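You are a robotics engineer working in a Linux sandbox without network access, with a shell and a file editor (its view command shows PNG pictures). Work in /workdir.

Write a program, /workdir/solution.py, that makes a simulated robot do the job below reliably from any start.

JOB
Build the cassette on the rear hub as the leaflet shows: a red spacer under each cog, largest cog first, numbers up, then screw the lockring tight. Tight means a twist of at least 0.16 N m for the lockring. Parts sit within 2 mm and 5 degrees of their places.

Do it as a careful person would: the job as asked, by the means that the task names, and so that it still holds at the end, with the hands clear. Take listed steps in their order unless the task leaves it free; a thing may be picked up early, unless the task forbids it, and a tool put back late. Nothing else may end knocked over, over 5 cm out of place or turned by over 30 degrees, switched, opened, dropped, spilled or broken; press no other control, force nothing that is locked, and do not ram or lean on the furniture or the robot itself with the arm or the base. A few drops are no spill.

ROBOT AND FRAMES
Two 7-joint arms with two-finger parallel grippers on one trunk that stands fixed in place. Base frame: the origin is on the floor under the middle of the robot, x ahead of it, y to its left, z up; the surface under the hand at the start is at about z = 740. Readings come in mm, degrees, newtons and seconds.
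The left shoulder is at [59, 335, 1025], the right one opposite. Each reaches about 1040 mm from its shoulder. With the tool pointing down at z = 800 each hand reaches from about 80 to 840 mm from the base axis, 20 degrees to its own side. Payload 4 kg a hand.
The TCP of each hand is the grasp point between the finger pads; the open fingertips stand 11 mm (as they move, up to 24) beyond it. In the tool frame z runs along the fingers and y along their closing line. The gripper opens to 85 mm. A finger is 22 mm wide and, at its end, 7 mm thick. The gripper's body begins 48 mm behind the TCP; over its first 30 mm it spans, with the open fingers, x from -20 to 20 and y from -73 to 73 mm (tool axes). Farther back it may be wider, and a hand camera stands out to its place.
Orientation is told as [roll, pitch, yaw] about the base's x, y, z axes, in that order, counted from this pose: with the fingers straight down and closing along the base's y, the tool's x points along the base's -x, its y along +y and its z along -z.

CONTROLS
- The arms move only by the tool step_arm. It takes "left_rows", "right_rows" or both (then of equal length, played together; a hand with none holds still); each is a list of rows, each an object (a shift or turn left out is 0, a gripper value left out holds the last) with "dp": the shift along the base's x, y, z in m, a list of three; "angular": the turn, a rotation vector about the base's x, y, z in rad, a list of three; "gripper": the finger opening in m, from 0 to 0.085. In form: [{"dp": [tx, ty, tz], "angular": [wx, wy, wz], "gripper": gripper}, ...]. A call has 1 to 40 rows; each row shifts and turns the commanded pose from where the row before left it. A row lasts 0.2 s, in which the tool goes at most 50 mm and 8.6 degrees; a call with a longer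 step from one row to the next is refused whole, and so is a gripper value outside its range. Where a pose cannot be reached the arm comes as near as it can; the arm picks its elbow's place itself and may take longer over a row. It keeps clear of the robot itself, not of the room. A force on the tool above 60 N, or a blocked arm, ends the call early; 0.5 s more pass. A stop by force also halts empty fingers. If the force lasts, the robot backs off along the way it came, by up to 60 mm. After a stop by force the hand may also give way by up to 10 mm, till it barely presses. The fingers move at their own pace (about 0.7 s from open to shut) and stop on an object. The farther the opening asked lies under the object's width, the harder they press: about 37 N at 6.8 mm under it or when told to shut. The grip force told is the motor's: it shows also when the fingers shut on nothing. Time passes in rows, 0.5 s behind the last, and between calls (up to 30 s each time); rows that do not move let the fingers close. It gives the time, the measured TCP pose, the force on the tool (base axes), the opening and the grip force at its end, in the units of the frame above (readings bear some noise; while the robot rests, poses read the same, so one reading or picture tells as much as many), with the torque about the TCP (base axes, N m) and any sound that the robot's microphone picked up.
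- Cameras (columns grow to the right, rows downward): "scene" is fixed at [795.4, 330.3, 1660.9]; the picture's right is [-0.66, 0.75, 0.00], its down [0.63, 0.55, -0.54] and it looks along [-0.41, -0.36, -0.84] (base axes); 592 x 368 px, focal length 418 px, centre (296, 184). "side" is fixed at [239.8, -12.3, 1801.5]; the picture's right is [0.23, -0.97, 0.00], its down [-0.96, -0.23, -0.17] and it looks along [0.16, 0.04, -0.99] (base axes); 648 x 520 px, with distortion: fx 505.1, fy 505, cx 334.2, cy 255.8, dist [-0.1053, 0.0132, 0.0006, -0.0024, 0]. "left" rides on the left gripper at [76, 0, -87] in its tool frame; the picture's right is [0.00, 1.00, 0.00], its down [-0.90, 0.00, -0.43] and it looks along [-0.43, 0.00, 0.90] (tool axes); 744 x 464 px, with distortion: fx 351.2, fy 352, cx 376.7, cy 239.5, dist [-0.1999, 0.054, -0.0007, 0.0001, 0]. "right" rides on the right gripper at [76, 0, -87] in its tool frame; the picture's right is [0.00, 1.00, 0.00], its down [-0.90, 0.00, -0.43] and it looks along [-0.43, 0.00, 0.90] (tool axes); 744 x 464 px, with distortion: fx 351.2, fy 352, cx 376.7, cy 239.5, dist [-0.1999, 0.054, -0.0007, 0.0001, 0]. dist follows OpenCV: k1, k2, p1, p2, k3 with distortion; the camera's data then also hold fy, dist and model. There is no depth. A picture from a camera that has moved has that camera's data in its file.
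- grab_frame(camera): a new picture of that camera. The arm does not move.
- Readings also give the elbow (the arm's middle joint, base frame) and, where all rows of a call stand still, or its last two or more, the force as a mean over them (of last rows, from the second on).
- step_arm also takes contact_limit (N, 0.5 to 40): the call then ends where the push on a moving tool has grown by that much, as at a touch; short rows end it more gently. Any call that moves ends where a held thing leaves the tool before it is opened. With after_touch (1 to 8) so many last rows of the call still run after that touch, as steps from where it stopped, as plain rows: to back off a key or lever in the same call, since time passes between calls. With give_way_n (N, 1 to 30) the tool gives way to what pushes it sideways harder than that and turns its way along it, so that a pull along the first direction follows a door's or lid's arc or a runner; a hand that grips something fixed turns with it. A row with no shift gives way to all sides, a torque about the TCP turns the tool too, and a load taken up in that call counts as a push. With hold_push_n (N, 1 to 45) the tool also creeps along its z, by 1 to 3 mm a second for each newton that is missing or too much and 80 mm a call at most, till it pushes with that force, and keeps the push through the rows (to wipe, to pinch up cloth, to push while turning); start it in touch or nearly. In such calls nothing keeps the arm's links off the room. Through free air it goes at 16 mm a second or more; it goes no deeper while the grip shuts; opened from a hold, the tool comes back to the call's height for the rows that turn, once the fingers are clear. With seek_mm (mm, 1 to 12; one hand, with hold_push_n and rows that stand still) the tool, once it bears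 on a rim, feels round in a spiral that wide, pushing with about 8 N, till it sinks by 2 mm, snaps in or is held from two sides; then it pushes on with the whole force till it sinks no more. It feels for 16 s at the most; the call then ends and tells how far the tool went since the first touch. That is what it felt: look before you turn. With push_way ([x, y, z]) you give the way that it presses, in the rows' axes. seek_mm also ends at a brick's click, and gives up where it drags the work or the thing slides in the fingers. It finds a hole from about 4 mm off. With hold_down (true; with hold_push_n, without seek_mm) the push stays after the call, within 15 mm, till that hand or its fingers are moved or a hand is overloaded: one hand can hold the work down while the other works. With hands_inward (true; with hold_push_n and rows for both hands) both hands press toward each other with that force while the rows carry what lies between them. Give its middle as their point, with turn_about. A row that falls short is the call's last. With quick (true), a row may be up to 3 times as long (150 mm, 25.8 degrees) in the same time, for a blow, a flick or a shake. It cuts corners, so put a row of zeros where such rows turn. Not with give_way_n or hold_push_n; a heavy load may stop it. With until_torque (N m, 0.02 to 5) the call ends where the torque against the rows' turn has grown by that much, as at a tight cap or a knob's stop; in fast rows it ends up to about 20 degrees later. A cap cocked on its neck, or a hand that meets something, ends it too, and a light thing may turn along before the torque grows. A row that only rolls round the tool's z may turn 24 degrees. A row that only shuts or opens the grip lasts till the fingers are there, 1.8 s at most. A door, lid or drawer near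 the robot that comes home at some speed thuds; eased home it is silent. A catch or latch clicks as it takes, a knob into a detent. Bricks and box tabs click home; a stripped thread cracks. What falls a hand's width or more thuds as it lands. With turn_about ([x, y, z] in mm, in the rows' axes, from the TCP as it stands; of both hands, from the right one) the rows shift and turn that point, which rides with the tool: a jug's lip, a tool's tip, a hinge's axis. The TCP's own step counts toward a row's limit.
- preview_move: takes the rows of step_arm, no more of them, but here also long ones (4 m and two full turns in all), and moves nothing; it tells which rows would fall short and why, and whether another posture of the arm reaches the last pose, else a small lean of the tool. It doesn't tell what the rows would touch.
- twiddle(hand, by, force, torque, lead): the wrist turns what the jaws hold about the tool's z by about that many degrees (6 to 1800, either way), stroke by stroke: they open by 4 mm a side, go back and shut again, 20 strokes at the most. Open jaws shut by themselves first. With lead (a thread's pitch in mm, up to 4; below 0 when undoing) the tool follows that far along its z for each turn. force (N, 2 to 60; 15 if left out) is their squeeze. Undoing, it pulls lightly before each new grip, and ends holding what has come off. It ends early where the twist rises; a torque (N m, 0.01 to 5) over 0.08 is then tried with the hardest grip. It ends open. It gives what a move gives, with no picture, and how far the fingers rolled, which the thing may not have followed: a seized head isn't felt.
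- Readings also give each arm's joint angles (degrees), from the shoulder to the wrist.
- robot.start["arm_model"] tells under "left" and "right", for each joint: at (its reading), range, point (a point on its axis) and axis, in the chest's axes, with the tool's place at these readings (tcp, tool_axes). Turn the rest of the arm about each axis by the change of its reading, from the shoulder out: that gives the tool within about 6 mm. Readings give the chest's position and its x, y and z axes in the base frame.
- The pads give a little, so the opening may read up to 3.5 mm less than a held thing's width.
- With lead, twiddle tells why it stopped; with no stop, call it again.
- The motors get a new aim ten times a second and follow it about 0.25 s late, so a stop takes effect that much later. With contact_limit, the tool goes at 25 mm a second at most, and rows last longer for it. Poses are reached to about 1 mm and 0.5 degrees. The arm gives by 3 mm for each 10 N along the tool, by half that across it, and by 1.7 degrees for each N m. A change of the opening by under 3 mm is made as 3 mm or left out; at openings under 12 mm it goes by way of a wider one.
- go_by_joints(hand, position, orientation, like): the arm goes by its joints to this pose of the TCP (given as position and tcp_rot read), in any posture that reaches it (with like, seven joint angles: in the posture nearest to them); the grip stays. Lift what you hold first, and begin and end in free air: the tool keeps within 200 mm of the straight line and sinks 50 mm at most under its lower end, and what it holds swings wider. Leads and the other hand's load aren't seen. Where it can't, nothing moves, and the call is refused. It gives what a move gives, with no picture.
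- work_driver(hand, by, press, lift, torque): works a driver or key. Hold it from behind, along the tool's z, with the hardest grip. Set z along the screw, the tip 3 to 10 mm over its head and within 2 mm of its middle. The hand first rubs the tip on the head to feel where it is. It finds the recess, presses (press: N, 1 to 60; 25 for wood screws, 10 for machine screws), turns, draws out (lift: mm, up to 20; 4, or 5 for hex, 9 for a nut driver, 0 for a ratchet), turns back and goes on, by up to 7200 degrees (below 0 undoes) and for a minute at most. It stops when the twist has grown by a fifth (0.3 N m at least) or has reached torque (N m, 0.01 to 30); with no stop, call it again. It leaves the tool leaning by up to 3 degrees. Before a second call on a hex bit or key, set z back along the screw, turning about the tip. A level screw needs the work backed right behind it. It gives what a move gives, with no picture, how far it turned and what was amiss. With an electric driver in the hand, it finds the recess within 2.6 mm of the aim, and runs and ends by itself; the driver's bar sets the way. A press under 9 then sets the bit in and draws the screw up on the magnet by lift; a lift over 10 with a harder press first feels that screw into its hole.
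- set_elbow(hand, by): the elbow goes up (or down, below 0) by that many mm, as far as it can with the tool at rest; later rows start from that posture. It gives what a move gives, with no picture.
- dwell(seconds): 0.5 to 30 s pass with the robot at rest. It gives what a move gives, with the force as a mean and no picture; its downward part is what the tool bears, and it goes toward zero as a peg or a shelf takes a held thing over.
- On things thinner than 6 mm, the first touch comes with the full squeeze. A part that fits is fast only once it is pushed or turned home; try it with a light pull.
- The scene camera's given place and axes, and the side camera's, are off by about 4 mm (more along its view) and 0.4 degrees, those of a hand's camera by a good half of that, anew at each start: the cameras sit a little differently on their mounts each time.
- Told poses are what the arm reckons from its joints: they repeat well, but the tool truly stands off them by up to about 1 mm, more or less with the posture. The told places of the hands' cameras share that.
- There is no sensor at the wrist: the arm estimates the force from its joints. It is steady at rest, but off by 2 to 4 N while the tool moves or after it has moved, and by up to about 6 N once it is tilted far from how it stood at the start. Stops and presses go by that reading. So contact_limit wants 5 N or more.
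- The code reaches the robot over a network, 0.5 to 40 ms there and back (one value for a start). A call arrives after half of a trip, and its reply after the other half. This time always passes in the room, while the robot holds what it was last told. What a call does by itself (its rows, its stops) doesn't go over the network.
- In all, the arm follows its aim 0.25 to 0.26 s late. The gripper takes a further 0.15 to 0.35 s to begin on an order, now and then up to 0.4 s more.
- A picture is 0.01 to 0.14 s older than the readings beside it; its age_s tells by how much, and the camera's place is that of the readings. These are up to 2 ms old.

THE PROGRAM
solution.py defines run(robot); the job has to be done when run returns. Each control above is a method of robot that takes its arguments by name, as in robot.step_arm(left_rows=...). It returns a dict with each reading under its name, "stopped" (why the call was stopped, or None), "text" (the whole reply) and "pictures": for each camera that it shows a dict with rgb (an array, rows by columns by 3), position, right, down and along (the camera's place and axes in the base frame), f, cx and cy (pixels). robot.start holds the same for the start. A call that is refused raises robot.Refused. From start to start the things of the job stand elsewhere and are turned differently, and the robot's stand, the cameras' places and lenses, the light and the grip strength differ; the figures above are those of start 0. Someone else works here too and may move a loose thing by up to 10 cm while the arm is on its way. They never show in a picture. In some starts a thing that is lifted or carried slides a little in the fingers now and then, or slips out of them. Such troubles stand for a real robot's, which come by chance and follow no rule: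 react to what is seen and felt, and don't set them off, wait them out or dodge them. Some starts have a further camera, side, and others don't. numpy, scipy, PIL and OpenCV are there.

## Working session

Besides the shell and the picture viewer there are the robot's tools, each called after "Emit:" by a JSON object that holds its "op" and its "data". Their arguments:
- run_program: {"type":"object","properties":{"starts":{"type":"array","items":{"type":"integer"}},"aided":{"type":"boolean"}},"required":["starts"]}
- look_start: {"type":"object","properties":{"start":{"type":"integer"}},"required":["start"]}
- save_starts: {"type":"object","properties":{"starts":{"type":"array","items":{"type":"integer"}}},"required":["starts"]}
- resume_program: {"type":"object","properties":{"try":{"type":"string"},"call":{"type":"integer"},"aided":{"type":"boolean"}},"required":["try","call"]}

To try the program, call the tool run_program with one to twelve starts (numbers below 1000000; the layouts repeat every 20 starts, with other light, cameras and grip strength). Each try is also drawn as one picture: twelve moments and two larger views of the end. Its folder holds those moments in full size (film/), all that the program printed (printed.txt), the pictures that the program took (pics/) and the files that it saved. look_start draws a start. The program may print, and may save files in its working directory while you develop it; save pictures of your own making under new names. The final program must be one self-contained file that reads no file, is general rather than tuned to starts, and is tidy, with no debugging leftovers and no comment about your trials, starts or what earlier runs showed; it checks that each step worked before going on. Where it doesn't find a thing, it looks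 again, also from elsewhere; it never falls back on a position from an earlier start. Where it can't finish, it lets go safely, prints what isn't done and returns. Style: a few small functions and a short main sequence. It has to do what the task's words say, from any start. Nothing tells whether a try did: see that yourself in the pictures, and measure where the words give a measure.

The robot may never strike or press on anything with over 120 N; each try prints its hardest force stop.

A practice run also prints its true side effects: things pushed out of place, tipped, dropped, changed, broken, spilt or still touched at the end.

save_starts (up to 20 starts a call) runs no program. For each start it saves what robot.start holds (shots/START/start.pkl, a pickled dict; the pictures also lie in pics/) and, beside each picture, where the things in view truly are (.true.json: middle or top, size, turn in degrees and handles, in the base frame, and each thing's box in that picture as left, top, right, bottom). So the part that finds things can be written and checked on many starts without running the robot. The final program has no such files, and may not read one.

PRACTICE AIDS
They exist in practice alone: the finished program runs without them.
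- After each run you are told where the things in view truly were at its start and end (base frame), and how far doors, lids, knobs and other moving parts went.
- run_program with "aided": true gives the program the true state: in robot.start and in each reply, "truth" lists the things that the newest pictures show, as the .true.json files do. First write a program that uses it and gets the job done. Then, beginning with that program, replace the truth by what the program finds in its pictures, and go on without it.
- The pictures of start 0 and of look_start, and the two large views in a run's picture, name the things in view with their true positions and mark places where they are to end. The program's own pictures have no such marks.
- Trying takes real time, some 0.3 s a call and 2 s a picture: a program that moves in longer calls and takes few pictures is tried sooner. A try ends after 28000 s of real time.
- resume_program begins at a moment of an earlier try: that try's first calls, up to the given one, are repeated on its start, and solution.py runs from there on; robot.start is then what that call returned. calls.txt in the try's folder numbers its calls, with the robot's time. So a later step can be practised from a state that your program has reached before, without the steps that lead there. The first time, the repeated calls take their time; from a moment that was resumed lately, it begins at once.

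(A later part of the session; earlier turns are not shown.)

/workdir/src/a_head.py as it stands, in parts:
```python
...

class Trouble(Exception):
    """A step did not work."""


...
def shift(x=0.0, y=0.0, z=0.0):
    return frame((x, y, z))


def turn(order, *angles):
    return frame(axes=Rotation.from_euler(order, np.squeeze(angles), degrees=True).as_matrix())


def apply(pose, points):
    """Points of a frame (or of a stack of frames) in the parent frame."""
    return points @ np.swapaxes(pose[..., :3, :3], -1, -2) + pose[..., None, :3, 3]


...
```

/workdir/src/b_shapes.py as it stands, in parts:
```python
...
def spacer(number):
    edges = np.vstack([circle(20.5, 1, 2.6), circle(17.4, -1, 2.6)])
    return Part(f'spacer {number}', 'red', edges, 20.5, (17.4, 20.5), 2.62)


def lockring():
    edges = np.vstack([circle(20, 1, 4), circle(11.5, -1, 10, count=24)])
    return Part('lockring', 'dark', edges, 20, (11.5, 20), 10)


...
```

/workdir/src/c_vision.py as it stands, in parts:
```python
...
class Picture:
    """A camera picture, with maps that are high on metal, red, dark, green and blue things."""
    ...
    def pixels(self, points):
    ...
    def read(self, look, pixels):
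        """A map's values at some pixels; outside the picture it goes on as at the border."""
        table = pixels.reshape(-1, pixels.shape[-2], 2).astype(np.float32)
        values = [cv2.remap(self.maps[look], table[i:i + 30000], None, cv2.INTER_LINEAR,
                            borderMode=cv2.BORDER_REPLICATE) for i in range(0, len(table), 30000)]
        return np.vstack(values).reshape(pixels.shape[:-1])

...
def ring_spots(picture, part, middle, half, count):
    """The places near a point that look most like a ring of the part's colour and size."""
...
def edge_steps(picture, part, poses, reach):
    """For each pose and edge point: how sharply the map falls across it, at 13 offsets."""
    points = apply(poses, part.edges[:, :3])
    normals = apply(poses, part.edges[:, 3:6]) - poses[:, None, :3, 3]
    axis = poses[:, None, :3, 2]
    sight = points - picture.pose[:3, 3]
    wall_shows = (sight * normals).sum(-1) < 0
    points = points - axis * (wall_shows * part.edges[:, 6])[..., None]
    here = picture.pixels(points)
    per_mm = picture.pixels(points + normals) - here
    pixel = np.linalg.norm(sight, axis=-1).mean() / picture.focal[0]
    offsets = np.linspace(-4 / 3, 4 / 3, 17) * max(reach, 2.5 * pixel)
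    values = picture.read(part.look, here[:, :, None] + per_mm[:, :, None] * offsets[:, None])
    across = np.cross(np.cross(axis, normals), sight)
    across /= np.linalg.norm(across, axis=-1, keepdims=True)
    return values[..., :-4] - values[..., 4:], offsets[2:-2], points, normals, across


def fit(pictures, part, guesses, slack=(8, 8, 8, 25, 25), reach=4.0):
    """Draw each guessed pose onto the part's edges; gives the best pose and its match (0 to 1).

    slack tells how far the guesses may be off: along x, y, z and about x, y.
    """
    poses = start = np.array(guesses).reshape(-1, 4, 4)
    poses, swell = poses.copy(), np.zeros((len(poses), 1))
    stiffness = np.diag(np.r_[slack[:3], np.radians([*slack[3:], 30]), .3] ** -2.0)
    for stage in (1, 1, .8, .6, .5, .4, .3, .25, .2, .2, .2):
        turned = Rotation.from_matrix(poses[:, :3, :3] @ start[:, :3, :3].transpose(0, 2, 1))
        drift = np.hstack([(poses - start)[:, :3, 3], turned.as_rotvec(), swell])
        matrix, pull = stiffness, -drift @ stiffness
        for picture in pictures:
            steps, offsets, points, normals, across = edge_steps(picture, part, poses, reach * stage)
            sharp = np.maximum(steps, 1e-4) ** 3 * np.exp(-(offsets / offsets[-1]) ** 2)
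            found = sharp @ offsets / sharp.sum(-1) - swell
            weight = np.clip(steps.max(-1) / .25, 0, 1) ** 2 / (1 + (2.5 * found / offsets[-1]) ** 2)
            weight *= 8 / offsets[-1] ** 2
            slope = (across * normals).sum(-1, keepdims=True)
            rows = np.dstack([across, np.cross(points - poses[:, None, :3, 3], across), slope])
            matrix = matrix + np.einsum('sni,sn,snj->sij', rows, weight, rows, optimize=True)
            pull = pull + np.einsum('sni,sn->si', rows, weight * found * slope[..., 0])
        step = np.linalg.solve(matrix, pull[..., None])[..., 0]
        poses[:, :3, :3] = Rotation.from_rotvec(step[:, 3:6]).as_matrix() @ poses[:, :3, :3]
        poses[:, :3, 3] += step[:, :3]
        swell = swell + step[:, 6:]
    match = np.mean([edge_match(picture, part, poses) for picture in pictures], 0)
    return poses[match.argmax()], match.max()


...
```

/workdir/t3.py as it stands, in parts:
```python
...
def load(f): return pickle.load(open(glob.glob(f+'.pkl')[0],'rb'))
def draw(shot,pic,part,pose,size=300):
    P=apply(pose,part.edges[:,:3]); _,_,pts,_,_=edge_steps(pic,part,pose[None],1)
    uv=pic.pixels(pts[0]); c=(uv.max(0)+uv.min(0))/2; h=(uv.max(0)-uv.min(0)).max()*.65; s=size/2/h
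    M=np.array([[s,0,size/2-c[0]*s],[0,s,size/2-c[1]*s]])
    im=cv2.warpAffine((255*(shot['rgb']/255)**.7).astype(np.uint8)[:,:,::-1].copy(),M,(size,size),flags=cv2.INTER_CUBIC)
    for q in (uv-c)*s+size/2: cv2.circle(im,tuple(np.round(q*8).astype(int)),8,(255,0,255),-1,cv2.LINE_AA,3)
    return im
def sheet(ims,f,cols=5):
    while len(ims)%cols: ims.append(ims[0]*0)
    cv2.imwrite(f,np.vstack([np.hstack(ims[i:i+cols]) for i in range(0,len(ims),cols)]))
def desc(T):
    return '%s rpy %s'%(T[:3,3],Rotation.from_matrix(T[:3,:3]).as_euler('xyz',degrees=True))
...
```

View /workdir/v/a.png

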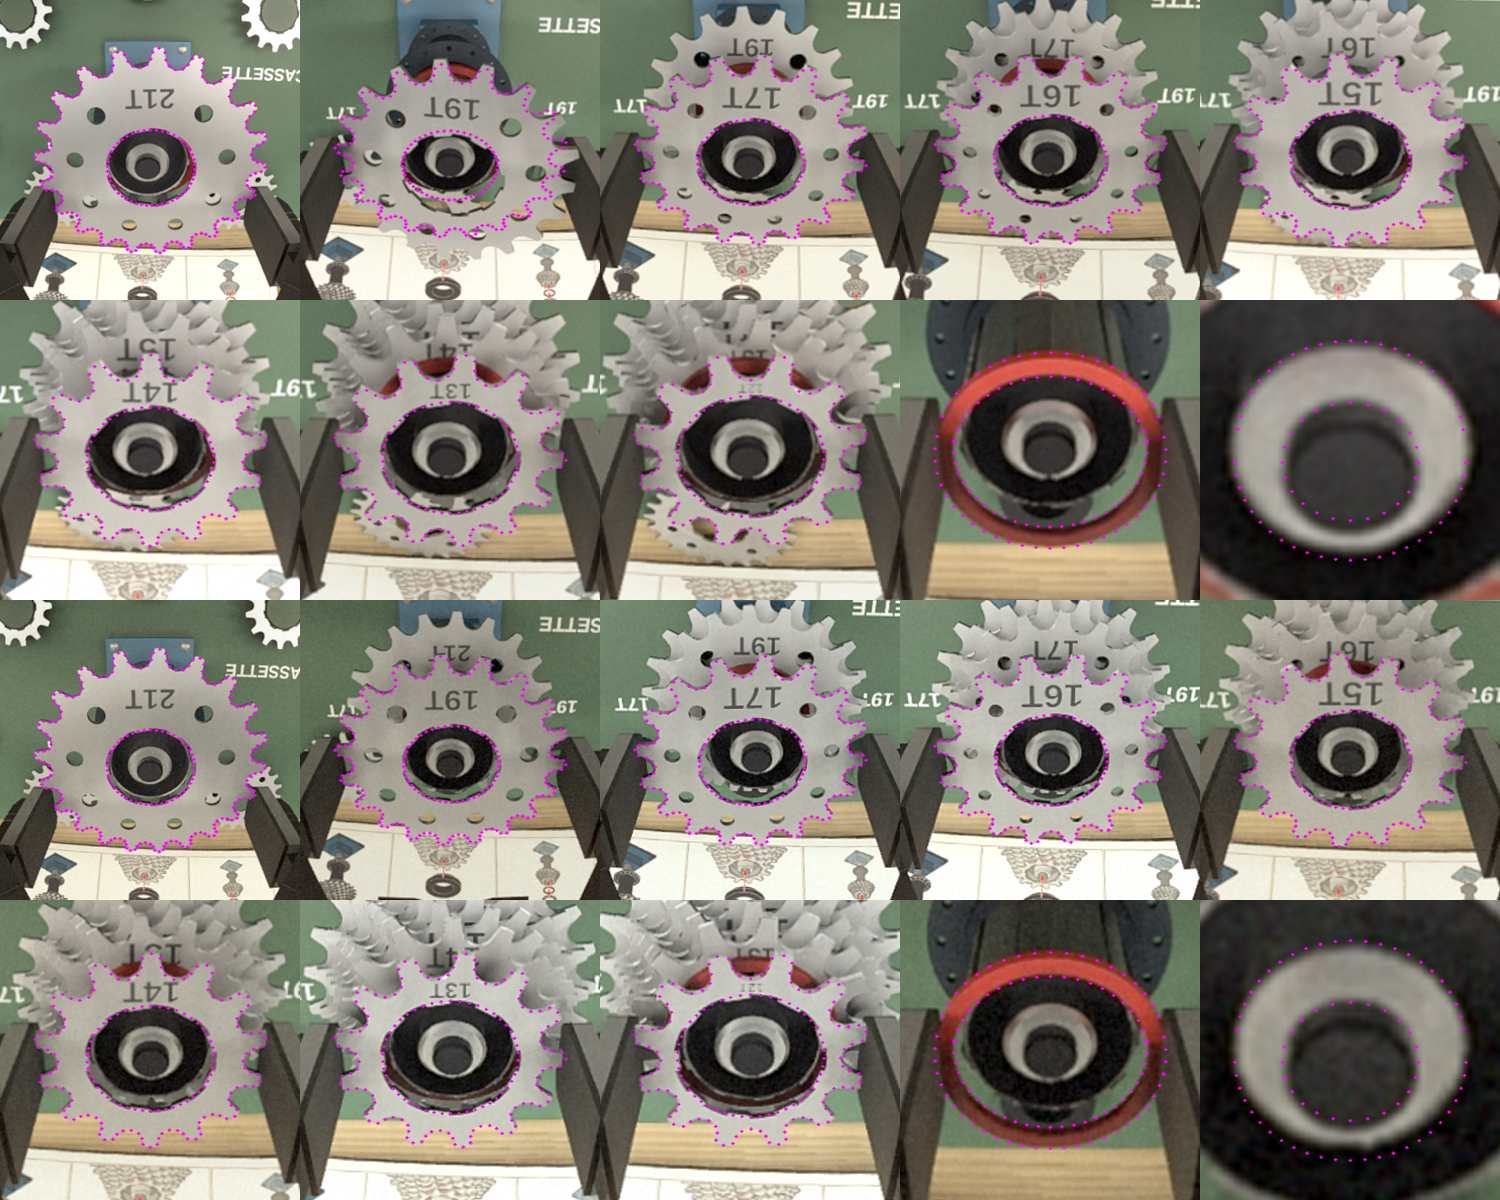

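```bash
cd /workdir; cat > t4.py <<'E'
from t3 import *
ims=[]
for st in (20,40):
    r='runs/019_start%d/'%st
    for k in range(8):
        s=load(r+'c%d_a'%k); p=Picture(s); c=cog(TOOTH_COUNTS[k])
        G=[shift(525.5+dx,.6,892.8+dz)@turn('y',a)@turn('z',b) for dx in(-5,0,5) for dz in (-5,0,5) for a in (0,-15,15,30,-30) for b in (-6,0,6)]
        t=time.time(); T,m=fit([p],c,G); print(st,c.name,desc(T),m,time.time()-t)
        rt=np.mean(c.band)
        i,j=np.mgrid[-60:60,-125:125]*.1
        v=p.read('bright',p.pixels(apply(T,np.stack([-rt-i,-j,0*i],-1).reshape(-1,3)).reshape(120,250,3)))
        im=np.clip((v-np.median(v[50:70]))*400+200,0,255).astype(np.uint8); im=cv2.cvtColor(im,cv2.COLOR_GRAY2BGR)
        d=np.clip(np.median(v[50:70])-v,0,None); w=min(4.5,(c.band[1]-c.band[0])/2-.4); m=(d>.12)&(abs(i)<w)&(abs(j)<10.5 if k<5 else abs(j)<2.9*w)
        print('   band %.2f'%(c.band[1]-c.band[0]),'i',i[m].min(),i[m].max(),'j',j[m].min(),j[m].max())
        ims.append(cv2.resize(im,None,fx=1.5,fy=1.5))
sheet(ims,'v/a.png',4)
E
python t4.py; grep -h -o "stop [a-z].*" runs/016*/printed.txt runs/019*/printed.txt runs/024*/printed.txt | sed 's/[0-9.]\+/N/g' | sort | uniq -c | cut -c1-330
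```

```text
20 21T cog [526.13   2.54 894.2 ] rpy [-0.54  0.18  1.29] 0.8689729 0.3372941017150879
   band 21.41 i -3.7 3.5 j -8.3 8.5
20 19T cog [526.73   2.01 898.87] rpy [ 8.4  -0.95 -0.08] 0.7508934 0.29544758796691895
   band 17.38 i -3.6 3.5 j -8.0 8.5
20 17T cog [525.56   1.56 894.01] rpy [ 0.82 -0.46 -0.51] 0.8683717 0.2751038074493408
   band 13.36 i -3.6 3.5 j -8.0 8.6
20 16T cog [526.2    1.73 894.35] rpy [-0.1  -0.73  0.14] 0.87116605 0.23553156852722168
   band 11.35 i -3.7 4.4 j -10.4 10.4
20 15T cog [526.65   1.8  893.69] rpy [ 0.59 -1.99 -0.06] 0.8973087 0.20734286308288574
   band 9.34 i -3.8000000000000003 4.2 j -8.0 10.4
20 14T cog [526.31   2.1  894.3 ] rpy [ 0.22 -1.44 -0.03] 0.8733965 0.19369196891784668
   band 7.34 i -3.1 3.2 j -8.3 7.0
20 13T cog [525.6    1.72 894.96] rpy [-0.26 -0.64  0.12] 0.8696524 0.1840662956237793
   band 5.33 i -2.2 2.2 j -4.5 4.7
20 12T cog [525.07   1.57 894.89] rpy [-0.61 -0.81 -0.01] 0.88464695 0.16754508018493652
   band 3.33 i -1.2000000000000002 -0.6000000000000001 j 1.2000000000000002 2.3000000000000003
40 21T cog [525.56   1.42 889.45] rpy [-0.02  0.97  0.72] 0.878849 0.2619040012359619
   band 21.41 i -3.7 3.5 j -8.200000000000001 8.5
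40 19T cog [526.84   1.46 889.13] rpy [-0.5  -0.4  -0.05] 0.7739482 0.2391798496246338
   band 17.38 i -3.5 3.7 j -8.1 8.5
40 17T cog [526.8    0.97 892.34] rpy [-3.05 -0.01  0.06] 0.86407536 0.22626733779907227
   band 13.36 i -3.8000000000000003 3.3000000000000003 j -8.1 8.4
40 16T cog [526.87   1.9  890.7 ] rpy [-2.26 -0.37 -0.01] 0.8659727 0.2170734405517578
   band 11.35 i -3.6 4.4 j -10.4 10.4
40 15T cog [526.81   1.86 889.47] rpy [ 0.49 -1.24 -0.08] 0.86644584 0.22199702262878418
   band 9.34 i -3.8000000000000003 4.2 j -8.1 10.4
40 14T cog [526.18   1.14 889.27] rpy [-0.72 -1.63 -0.04] 0.84587973 0.20321083068847656
   band 7.34 i -3.2 3.2 j -8.5 8.4
40 13T cog [527.29   2.15 889.94] rpy [-0.74 -0.85 -0.05] 0.87087613 0.186537504196167
   band 5.33 i -2.2 1.9000000000000001 j -4.5 4.800000000000001
40 12T cog [527.79   2.05 888.64] rpy [-0.96 -1.8   0.12] 0.84334785 0.17512917518615723
   band 3.33 i -1.2000000000000002 0.5 j -2.0 1.9000000000000001
     11 stop stopped in row N (left hand): it sank and bears again, or is held from two sides; the commanded pose is now the measured one
     27 stop stopped in row N (left hand): the force on the tool changed by as much as was asked; the commanded pose now lies on the row's line, as far along as the tool got
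     10 stop stopped in row N (right hand): it sank and bears again, or is held from two sides; the commanded pose is now the measured one
     22 stop stopped in row N (right hand): the force on the tool changed by as much as was asked; the commanded pose now lies on the row's line, as far along as the tool got
      2 stop the twist at the wrist rose to the torque asked for
```

View /workdir/v/a.png

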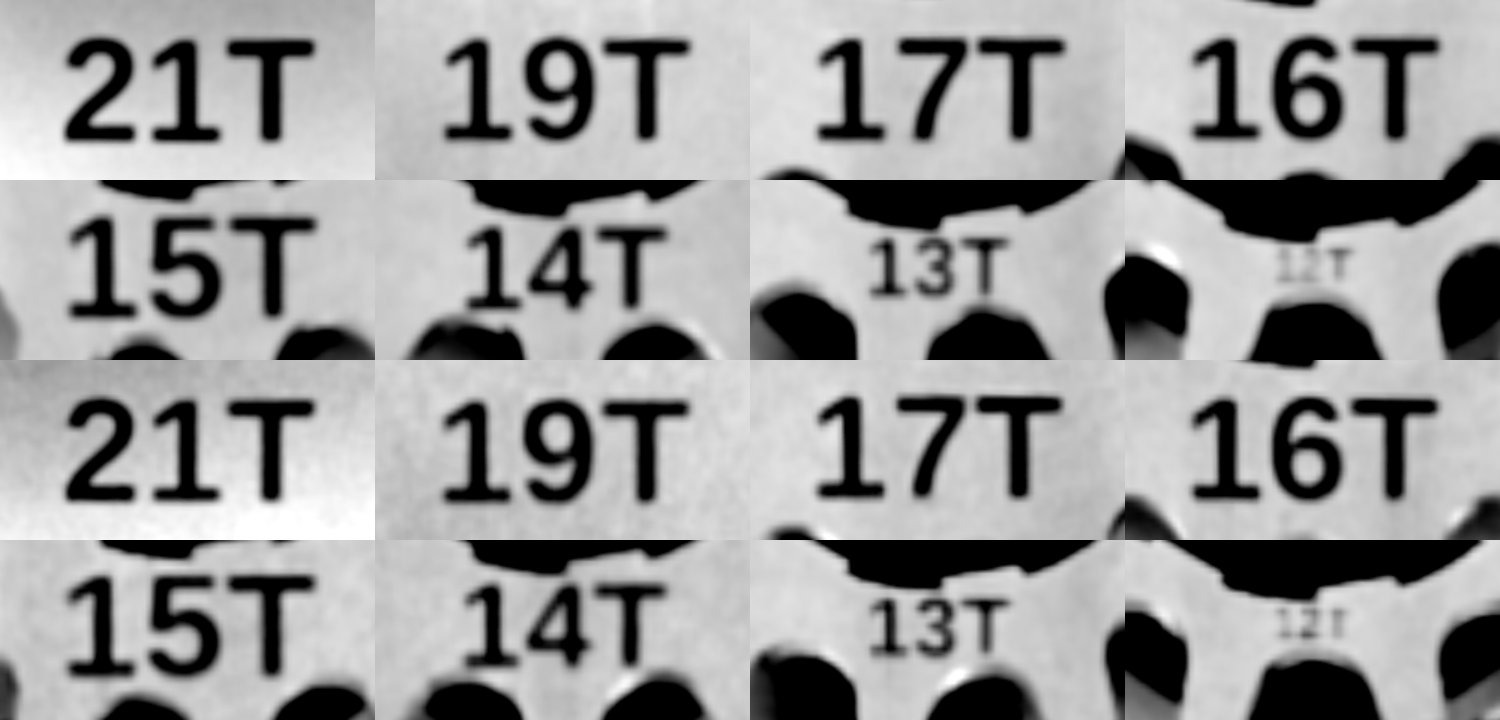

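```bash
cd /workdir; cat >> src/c_vision.py <<'E'
def number_match(picture, part, pose):
    """The pose turned by whole teeth to where the cog's number fits best, and how well it fits."""
    height = min(6.8, .8 * (part.band[1] - part.band[0]) - .45)
    text = np.zeros((40, 140), np.uint8)
    for place, letter in enumerate(f'{part.teeth}T'):
        cv2.putText(text, letter, (30 + 26 * place + 5 * (place == 2), 34), cv2.FONT_HERSHEY_SIMPLEX,
                    1.35, 255, 4)
    cell = height / 32
    blur = np.linalg.norm(pose[:3, 3] - picture.pose[:3, 3]) / picture.focal[0] / cell
    text = -cv2.GaussianBlur(text.astype(np.float32), (0, 0), max(blur, 2))[8:34, 14:126]
    down, right = np.mgrid[-17:17, -62:62] * cell
    patch = np.stack([.1 - np.mean(part.band) - down, -right, 0 * down], -1)
    poses = [pose @ turn('z', k * 360 / part.teeth) for k in range(part.teeth)]
    scores = [cv2.matchTemplate(picture.read('bright', picture.pixels(apply(p, patch))), text,
                                cv2.TM_CCOEFF_NORMED).max() for p in poses]
    return poses, np.array(scores)


E
cat > t5.py <<'E'
from t3 import *
for st in (20,40):
    r='runs/019_start%d/'%st
    for k in range(8):
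        s=load(r+'c%d_a'%k); p=Picture(s); c=cog(TOOTH_COUNTS[k])
        G=[shift(525.5+dx,.6,892.8+dz)@turn('y',a) for dx in(-5,0,5) for dz in (-5,0,5) for a in (0,-15,15)]
        T,m=fit([p],c,G); P,sc=number_match(p,c,T); print(st,c.name,sc[0],np.sort(sc[1:])[-3:])
XY={21:(570,186),19:(635,90),17:(635,-88),16:(568,-190),15:(458,198),14:(462,103),13:(462,-103),12:(458,-198)}
for f in ('runs/002*/a_15','runs/002*/a_21','runs/002*/a_hub','runs/019_start40/s0_b','runs/019_start20/s0_b'):
    s=load(f); p=Picture(s)
    for N in TOOTH_COUNTS:
        c=cog(N); T,m=fit([p],c,[shift(*XY[N],761.8)],reach=5)
        if m>.55: P,sc=number_match(p,c,T); print(f[-6:],c.name,desc(T),'%.2f %.2f'%(m,sc[0]),np.sort(sc[1:])[-3:])
E
python t5.py; grep -h -o "[^.;]*left the tool[^;]*" -r runs/016*/printed.txt runs/019*/printed.txt runs/01[678]*/calls.txt | head -3
```

```text
20 21T cog 0.9259642 [0.28 0.28 0.29]
20 19T cog 0.9044744 [0.4  0.42 0.42]
20 17T cog 0.9341244 [0.18 0.22 0.29]
20 16T cog 0.9245824 [0.3  0.31 0.33]
20 15T cog 0.9010103 [0.15 0.31 0.34]
20 14T cog 0.8870335 [0.09 0.34 0.36]
20 13T cog 0.90342206 [0.25 0.37 0.46]
20 12T cog 0.861053 [0.23 0.31 0.38]
40 21T cog 0.9267015 [0.27 0.28 0.28]
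40 19T cog 0.91584057 [0.35 0.36 0.37]
40 17T cog 0.93414736 [0.21 0.23 0.25]
40 16T cog 0.91704816 [0.32 0.32 0.33]
40 15T cog 0.89647275 [0.2  0.33 0.4 ]
40 14T cog 0.883435 [0.2  0.28 0.29]
40 13T cog 0.87992173 [0.22 0.3  0.4 ]
40 12T cog 0.86417663 [0.39 0.53 0.55]
*/a_15 21T cog [570.27 187.27 761.65] rpy [-0.26 -0.18  0.09] 0.79 0.92 [0.3  0.32 0.35]
*/a_15 15T cog [459.32 198.9  762.04] rpy [-0.32 -0.01  0.09] 1.00 0.85 [0.15 0.23 0.3 ]
*/a_15 14T cog [463.55 105.57 762.24] rpy [-0.25 -0.15  0.11] 1.00 0.88 [0.28 0.46 0.5 ]
*/a_21 21T cog [571.4  187.04 761.07] rpy [-0.21 -0.07  0.09] 1.00 0.92 [0.26 0.26 0.27]
*/a_21 19T cog [635.92  92.1  761.37] rpy [-0.2  -0.21  0.11] 0.57 0.16 [0.4  0.43 0.53]
/a_hub 21T cog [571.35 183.93 762.82] rpy [-0.11 -0.24  0.1 ] 1.00 0.93 [0.4  0.42 0.42]
/a_hub 19T cog [635.61  89.28 763.44] rpy [-0.19 -0.38  0.06] 0.87 0.91 [0.59 0.62 0.63]
/a_hub 17T cog [635.74 -86.23 764.38] rpy [-0.43 -0.5   0.12] 0.85 0.94 [0.28 0.31 0.45]
/a_hub 16T cog [ 569.98 -186.82  764.52] rpy [-0.51 -0.32  0.16] 1.00 0.92 [0.46 0.46 0.47]
/a_hub 15T cog [460.83 195.12 763.07] rpy [ 0.01 -0.17  0.13] 1.00 0.87 [0.   0.01 0.25]
/a_hub 14T cog [464.97 101.66 763.36] rpy [ 0.11 -0.15  0.1 ] 1.00 0.88 [0.03 0.11 0.12]
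/a_hub 13T cog [ 465.34 -101.05  764.48] rpy [-0.32 -0.25  0.13] 1.00 0.93 [0.23 0.36 0.48]
/a_hub 12T cog [ 461.61 -194.61  764.58] rpy [-0.57 -0.31  0.15] 1.00 0.96 [0.47 0.51 0.58]
0/s0_b 21T cog [569.58 184.38 761.34] rpy [ 0.18 -0.09 -0.06] 1.00 0.95 [0.41 0.41 0.42]
0/s0_b 19T cog [632.21  88.83 763.32] rpy [-0.08 -0.08 -0.24] 0.72 0.95 [0.6  0.62 0.63]
0/s0_b 17T cog [632.11 -85.12 763.28] rpy [ 0.05 -0.74  0.21] 0.66 0.79 [0.3  0.36 0.37]
0/s0_b 16T cog [ 566.99 -185.86  761.97] rpy [-0.42 -0.16 -0.1 ] 1.00 0.93 [0.45 0.47 0.47]
0/s0_b 15T cog [459.16 195.79 762.14] rpy [ 0.29  0.04 -0.05] 1.00 0.89 [0.14 0.14 0.21]
0/s0_b 14T cog [463.02 102.38 762.23] rpy [ 0.15 -0.12 -0.07] 1.00 0.92 [0.22 0.24 0.31]
0/s0_b 13T cog [ 462.83 -100.06  762.31] rpy [-0.22 -0.   -0.06] 1.00 0.96 [0.25 0.47 0.62]
0/s0_b 12T cog [ 458.82 -193.39  762.28] rpy [-0.46 -0.1  -0.05] 1.00 0.98 [0.65 0.67 0.69]
0/s0_b 21T cog [569.71 183.52 764.67] rpy [-0.11 -0.59  0.02] 1.00 0.95 [0.41 0.41 0.41]
0/s0_b 19T cog [633.7   88.76 765.83] rpy [-0.18 -0.64 -0.  ] 0.67 0.26 [0.59 0.62 0.7 ]
0/s0_b 17T cog [632.64 -85.8  768.55] rpy [-0.23 -1.04  0.23] 0.58 0.70 [0.29 0.29 0.39]
0/s0_b 16T cog [ 567.88 -186.81  766.93] rpy [-0.72 -0.74  0.03] 1.00 0.93 [0.44 0.47 0.5 ]
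0/s0_b 15T cog [459.27 194.78 764.46] rpy [ 0.07 -0.34  0.13] 1.00 0.85 [0.   0.04 0.17]
0/s0_b 14T cog [463.3 101.3 765.1] rpy [ 0.04 -0.28  0.07] 1.00 0.91 [0. 0. 0.]
0/s0_b 13T cog [ 463.5  -101.19  765.93] rpy [-0.65 -0.68  0.07] 1.00 0.94 [0.37 0.45 0.56]
0/s0_b 12T cog [ 459.67 -194.41  766.53] rpy [-0.72 -0.62  0.06] 1.00 0.97 [0.52 0.57 0.59]
```

```bash
cd /workdir; grep -n "" runs/019_start40/printed.txt | sed -n 1,22p | cut -c1-260; grep -h -o "stop.*held.*" -r runs/*/printed.txt | sed 's/[0-9.]\+/N/g' | sort | uniq -c | cut -c1-300; python - <<'E'
import pickle,numpy as np
for i in range(0,20,3):
    s=pickle.load(open(f'shots/{i}/start.pkl','rb')); print(s['chest position'],s['arm_model']['left']['point'][1],s['left_joint angles'][6],s['right_joint angles'][6],s['left_position'],s['right_position'],s['left_tcp_rot'],s['right_tcp_rot'],list(s['pictures']))
p=pickle.load(open('runs/019_start40/c0_a.pkl','rb')); print(p['tcp'],p['gap'])
E
cat e17.py
```

```text
1:go r t 1.8 p [399.3, -300.9, 999.6] err [-0.7, -0.9, -0.4] rot [0.2, 0.0, 0.1] F [1.4, -0.1, 0.2] T [-0.17, 0.16, -0.03] gap 85.1 0.0 stop None
2:grip 30 l t 7.7 p [442.2, -0.2, 775.5] err [0.2, -0.2, 0.6] rot [-0.1, -0.1, -0.1] F [0.6, -0.1, 0.7] T [-0.01, -0.18, -0.02] gap 41.2 40.1 stop None
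3:go l t 17.2 p [525.3, 0.4, 873.3] err [-0.4, -0.2, 0.8] rot [0.0, -0.1, 0.0] F [-1.1, -0.5, 0.8] T [0.12, -0.17, 0.03] gap 41.2 39.4 stop None
4:spacer 0 bottom 851.8
5:grip 50 l t 18.7 p [525.9, 0.5, 873.1] err [0.2, -0.1, 0.6] rot [0.0, -0.1, 0.0] F [-1.1, -0.1, 0.9] T [0.1, -0.14, 0.09] gap 50.5 0.0 stop None
6:   truth cassette spacer [525.0, 0.0, 853.0] -90.0 0 [852.0, 855.0]
7:go l t 28.0 p [589.1, 185.9, 767.2] err [16.1, -0.1, 7.2] rot [-0.3, -1.8, 0.2] F [25.4, -0.3, 2.7] T [0.11, -0.15, 0.14] gap 86.5 1.0 stop None
8:go l t 30.0 p [589.6, 185.8, 767.0] err [0.0, -0.1, -0.2] rot [-0.1, -0.1, -0.1] F [1.6, 0.1, 0.5] T [0.15, -0.07, 0.07] gap 86.5 0.8 stop None
9:go l t 36.1 p [545.6, 0.7, 897.6] err [0.0, 0.1, -0.4] rot [0.0, -0.1, 0.0] F [-0.4, 0.3, -0.1] T [0.08, -0.27, 0.17] gap 86.5 0.3 stop None
10:go l t 44.6 p [546.2, 0.2, 861.7] err [0.0, 0.0, 0.0] rot [-0.1, -0.1, -0.1] F [0.5, 0.1, 2.2] T [0.03, -0.12, 0.1] gap 86.5 1.4 stop stopped in row 39 (left hand): the force on the tool changed by as much as was asked; the commanded pose now lies on the ro
11:cog 0 bottom 854.7
12:go l t 47.4 p [562.1, 0.2, 861.5] err [-0.1, 0.0, -0.2] rot [-0.1, -0.1, -0.1] F [0.3, 0.4, -1.1] T [-0.01, -0.12, 0.13] gap 85.1 0.0 stop None
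13:   truth twenty-one-tooth cog [525.0, 0.0, 856.0] -89.0 0 [855.0, 857.0]
14:   truth cassette spacer [525.0, 0.0, 853.0] -90.0 0 [852.0, 855.0]
15:grip 30 l t 56.4 p [373.8, 0.1, 775.3] err [-0.2, 0.1, 0.4] rot [-0.1, -0.1, -0.1] F [0.3, -0.1, 1.1] T [0.11, -0.11, 0.14] gap 41.2 39.4 stop None
16:go l t 66.4 p [524.7, 0.5, 879.0] err [0.0, 0.0, 0.0] rot [0.0, -0.1, -0.1] F [0.9, -0.1, 0.8] T [0.08, -0.21, 0.22] gap 41.2 39.0 stop stopped in row 18 (left hand): the force on the tool changed by as much as was asked; the commanded pose now lies on the 
17:spacer 1 bottom 857.7
18:grip 50 l t 68.0 p [524.7, 0.8, 878.9] err [0.0, 0.3, -0.1] rot [0.0, -0.1, -0.1] F [0.2, 0.6, 0.1] T [0.12, -0.25, 0.27] gap 50.5 0.1 stop None
19:   truth twenty-one-tooth cog [525.0, 0.0, 856.0] -89.0 0 [855.0, 857.0]
20:   truth cassette spacer [525.0, 0.0, 858.0] -90.0 0 [857.0, 859.0]
21:   truth cassette spacer [525.0, 0.0, 853.0] -90.0 0 [852.0, 855.0]
22:grip 70 l t 75.8 p [635.2, 90.2, 769.8] err [0.2, 0.2, 0.6] rot [0.0, -0.1, -0.1] F [0.2, -0.2, 0.9] T [0.09, -0.19, 0.2] gap 80.9 40.3 stop None
     16 stop stopped in row N (left hand): it sank and bears again, or is held from two sides; the commanded pose is now the measured one
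      7 stop stopped in row N (left hand): the held thing left the tool; the commanded pose is now the measured one
     10 stop stopped in row N (right hand): it sank and bears again, or is held from two sides; the commanded pose is now the measured one
     11 stopped in row N (left hand): it sank and bears again, or is held from two sides; the commanded pose is now the measured one
      1 stopped in row N (left hand): the held thing left the tool; the commanded pose is now the measured one
     10 stopped in row N (right hand): it sank and bears again, or is held from two sides; the commanded pose is now the measured one
[0.0, 0.0, 1024.9] [58.9, 335.3, 0.0] 155.6 143.3 [406.6, 214.5, 1125.5] [419.0, -189.9, 1105.6] [0.0, 0.1, 0.1] [0.0, 0.0, 0.1] ['scene', 'right', 'left', 'side']
[-0.1, 0.0, 1024.8] [62.7, 334.7, 0.0] 144.2 149.3 [356.6, 121.6, 1162.2] [337.4, -166.1, 1173.5] [0.0, -0.1, 0.0] [0.0, 0.0, 0.0] ['scene', 'right', 'left', 'side']
[-0.0, 0.1, 1024.9] [58.6, 335.2, 0.0] 166.9 140.1 [461.8, 285.9, 1083.6] [368.3, -72.9, 1160.4] [0.0, 0.0, 0.0] [0.0, 0.1, 0.0] ['scene', 'right', 'left', 'side']
[-0.0, 0.1, 1024.8] [60.1, 335.4, 0.0] 147.1 145.7 [431.7, 158.7, 1138.9] [434.7, -152.7, 1135.5] [0.0, 0.0, 0.0] [0.0, -0.1, 0.1] ['scene', 'right', 'left', 'side']
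[-0.1, -0.2, 1024.8] [60.2, 335.4, 0.0] 147.7 147.5 [431.6, 159.3, 1146.6] [456.7, -294.9, 1082.8] [0.0, -0.1, 0.1] [0.1, -0.1, 0.0] ['scene', 'right', 'left', 'side']
[-0.1, -0.2, 1024.8] [56.5, 334.1, 0.0] 161.1 142.1 [381.6, 255.7, 1154.1] [363.5, -97.9, 1141.4] [-0.1, 0.0, 0.0] [0.0, 0.0, 0.0] ['scene', 'right', 'left', 'side']
[0.1, 0.2, 1024.9] [62.9, 334.5, 0.0] 146.2 147.4 [351.6, 133.9, 1163.0] [402.6, -221.5, 1119.9] [0.0, 0.0, 0.0] [0.0, 0.0, 0.0] ['scene', 'right', 'left', 'side']
[5.456e+02 7.000e-01 8.976e+02] 86.5
def shift(L,p):
    d=np.array(p)-L.pos(); L.call([{'dp':(d/1000).tolist()},{}])
def lock(L):
    for t in L.truth or []:
        if 'lock' in t['name']: print('   truth',t['centre'],t['yaw'])
def run(robot):
    L=Arm(robot,'left')
    for i,(z,by) in enumerate(((914.5,720),(912.5,900),(911.8,90))):
        L.call([{'gripper':.05},{}]); shift(L,[525,.4,z]); L.show('at')
        r=robot.twiddle(hand='left',by=by,force=30,torque=0.3,lead=1.0); L.last=r; L.show('tw'); 
        print([ (k,v) for k,v in r.items() if not k.startswith(('left_','right_','chest','text','truth','pictures'))]); print(r['text'].split('\n')[-1])
        L.snap('w%d'%i); lock(L)
    L.call([{'gripper':.05},{}]); shift(L,[525,.4,912]);
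    for grip in (50,28,50,28):
        L.grip(grip); T=[]
        for k in range(8):
            r=L.call([{'angular':[0,0,np.radians(-1.5)]}]*2); T.append(r['left_ft_torque'][2])
        print(grip,T,np.mean(T),r['left_tcp_rot'])
    L.call([{'gripper':.06},{}]); L.call([{'dp':[0,0,.03]},{},{}]); L.snap('f'); lock(L)
```

```bash
cd /workdir; python - <<'E'
import re
s=open('src/c_vision.py').read()
i=s.index('def number_match')
s=s[:i]+'''def read_number(picture, part, pose):
    """A cog's pose turned by whole teeth to where its number is, or None if none shows."""
    height = min(6.8, .8 * (part.band[1] - part.band[0]) - .45)
    text = np.zeros((40, 140), np.uint8)
    for left, letter in zip((30, 56, 87), f'{part.teeth}T'):
        cv2.putText(text, letter, (left, 34), cv2.FONT_HERSHEY_SIMPLEX, 1.35, 255, 4)
    cell = height / 32
    blur = np.linalg.norm(pose[:3, 3] - picture.pose[:3, 3]) / picture.focal[0] / cell
    text = -cv2.GaussianBlur(text.astype(np.float32), (0, 0), max(blur, 2))[8:34, 14:126]
    down, right = np.mgrid[-17:17, -62:62] * cell
    patch = np.stack([.1 - np.mean(part.band) - down, -right, 0 * down], -1)
    poses = [pose @ turn('z', k * 360 / part.teeth) for k in range(part.teeth)]
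    scores = [cv2.matchTemplate(picture.read('bright', picture.pixels(apply(p, patch))), text,
                                cv2.TM_CCOEFF_NORMED).max() for p in poses]
    note('number', part.name, np.sort(scores)[-2:], np.argmax(scores))
    return poses[np.argmax(scores)] if max(scores) > .76 else None


'''
s=s.replace("""    wall_shows = (sight * normals).sum(-1) < 0
""","""    wall_shows = (sight * normals).sum(-1) * (sight * axis).sum(-1) > 0
""").replace("np.radians([*slack[3:], 30]), .3]","np.radians([*slack[3:], 30]), 1]")
open('src/c_vision.py','w').write(s)
s=open('src/a_head.py').read()
s=s.replace('''class Trouble(''','''def note(*a):
    print('   ', *[describe(x) for x in a], flush=True)


def describe(x):
    if isinstance(x, np.ndarray) and x.shape == (4, 4):
        return '%s/%s' % (np.round(x[:3, 3], 1).tolist(), np.round(Rotation.from_matrix(x[:3, :3]).as_euler('xyz', degrees=True), 1).tolist())
    if isinstance(x, (np.ndarray, float, np.floating)):
        return np.round(np.array(x, float), 2).tolist()
    return x


class Trouble(''')
open('src/a_head.py','w').write(s)
E
cat > t6.py <<'E'
from t3 import *
import json
# general search on drop pictures
def lying(part):
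    leans=[np.eye(4)]+[turn('z',a)@turn('y',t)@turn('z',-a) for t,n in ((18,6),(36,10)) for a in np.arange(n)*360/n]
    spins=[turn('z',k*120/part.teeth) for k in range(3)] if part.teeth else [np.eye(4)]
    return np.array([l@s for l in leans for s in spins])
ims=[]
for f,parts in [('runs/016*/end',[cog(19),lockring()]),('runs/019_start20/k0',[cog(21),lockring()]),('runs/019_start20/end',[cog(21),lockring()]),('runs/019_start60/end',[spacer(1),lockring()]),('runs/002*/a_top',[cog(12),cog(16),lockring()]),('runs/002*/a_lock',[lockring()])]:
    s=load(f); p=Picture(s)
    print(f,[(t['name'],t['centre'],t['tilt']) for t in s['truth'] if abs(t['centre'][1])<260 and t['centre'][2]<800 and 'cog' in t['name'] or 'lock' in t['name'] or 'spacer' in t['name'] and t['centre'][2]<800][:4])
    for c in parts:
        t=time.time(); spots=ring_spots(p,c,np.array([525,0,756.]),300,10); t1=time.time()-t; res=[]
        for i,q in enumerate(spots):
            T,m=fit([p],c,shift(*q)@lying(c),reach=5); res.append((m,i,T))
        res.sort(key=lambda r:-r[0]); print('  ',c.name,'%.1f %.1f'%(t1,time.time()-t),[(round(float(m),2),i) for m,i,T in res[:4]],desc(res[0][2]),'|',desc(res[1][2])); ims.append(draw(s,p,c,res[0][2]))
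sheet(ims,'v/a.png')
E
python t6.py
```

```text
runs/016*/end [('nineteen-tooth cog', [643.0, 67.0, 759.0], 20)]
   19T cog 0.0 0.9 [(0.71, 0), (0.41, 1), (0.39, 3), (0.33, 2)] [645.96  66.94 758.45] rpy [19.33 -0.53 19.64] | [726.84 298.11 751.  ] rpy [-17.39 -34.6   17.41]
   lockring 0.1 0.2 [(0.93, 0), (0.66, 2), (0.64, 1), (0.54, 8)] [798.33  -6.41 754.1 ] rpy [ 0.32  7.74 -4.31] | [439.9  292.79 763.9 ] rpy [11.05 10.34  5.31]
runs/019_start20/k0 [('twenty-one-tooth cog', [679.0, -16.0, 754.0], 163)]
   21T cog 0.0 1.0 [(0.92, 0), (0.27, 1), (0.25, 5), (0.25, 8)] [679.07 -17.96 756.22] rpy [11.28 12.58 18.49] | [754.54  72.68 755.02] rpy [  8.02 -33.95  -0.86]
   lockring 0.1 0.2 [(0.8, 0), (0.45, 8), (0.38, 2), (0.38, 7)] [791.5   17.79 759.98] rpy [21.16  7.52  1.92] | [635.7   89.15 749.05] rpy [ 0.24  1.22 -0.07]
runs/019_start20/end [('twenty-one-tooth cog', [679.0, -16.0, 754.0], 163)]
   21T cog 0.0 1.1 [(0.9, 0), (0.37, 1), (0.28, 4), (0.28, 2)] [679.19 -16.53 757.65] rpy [ 6.32 14.69  0.82] | [684.63 -23.61 764.64] rpy [ 25.18 -34.87   1.9 ]
   lockring 0.1 0.2 [(0.93, 0), (0.68, 2), (0.53, 7), (0.52, 3)] [802.59  -6.79 753.68] rpy [ 0.26  7.52 -4.21] | [439.27 294.86 762.83] rpy [11.26 11.9   5.85]
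runs/019_start60/end [('cassette spacer', [420.0, -145.0, 745.0], 0)]
   spacer 1 0.0 0.2 [(1.0, 0), (0.21, 2), (0.21, 1), (0.19, 4)] [ 420.99 -145.21  742.26] rpy [ 0.38 -0.44 -0.  ] | [ 411.12 -104.46  754.67] rpy [-39.6  -22.56  -2.45]
   lockring 0.1 0.2 [(0.92, 4), (0.8, 1), (0.59, 7), (0.52, 9)] [789.85  -7.68 751.9 ] rpy [1.44 9.35 2.34] | [644.41  -0.77 740.72] rpy [  3.   -58.62  -0.48]Traceback (most recent call last):
  File "/workdir/t6.py", line 11, in <module>
    print(f,[(t['name'],t['centre'],t['tilt']) for t in s['truth'] if abs(t['centre'][1])<260 and t['centre'][2]<800 and 'cog' in t['name'] or 'lock' in t['name'] or 'spacer' in t['name'] and t['centre'][2]<800][:4])
                                                        ~^^^^^^^^^
KeyError: 'truth'
```

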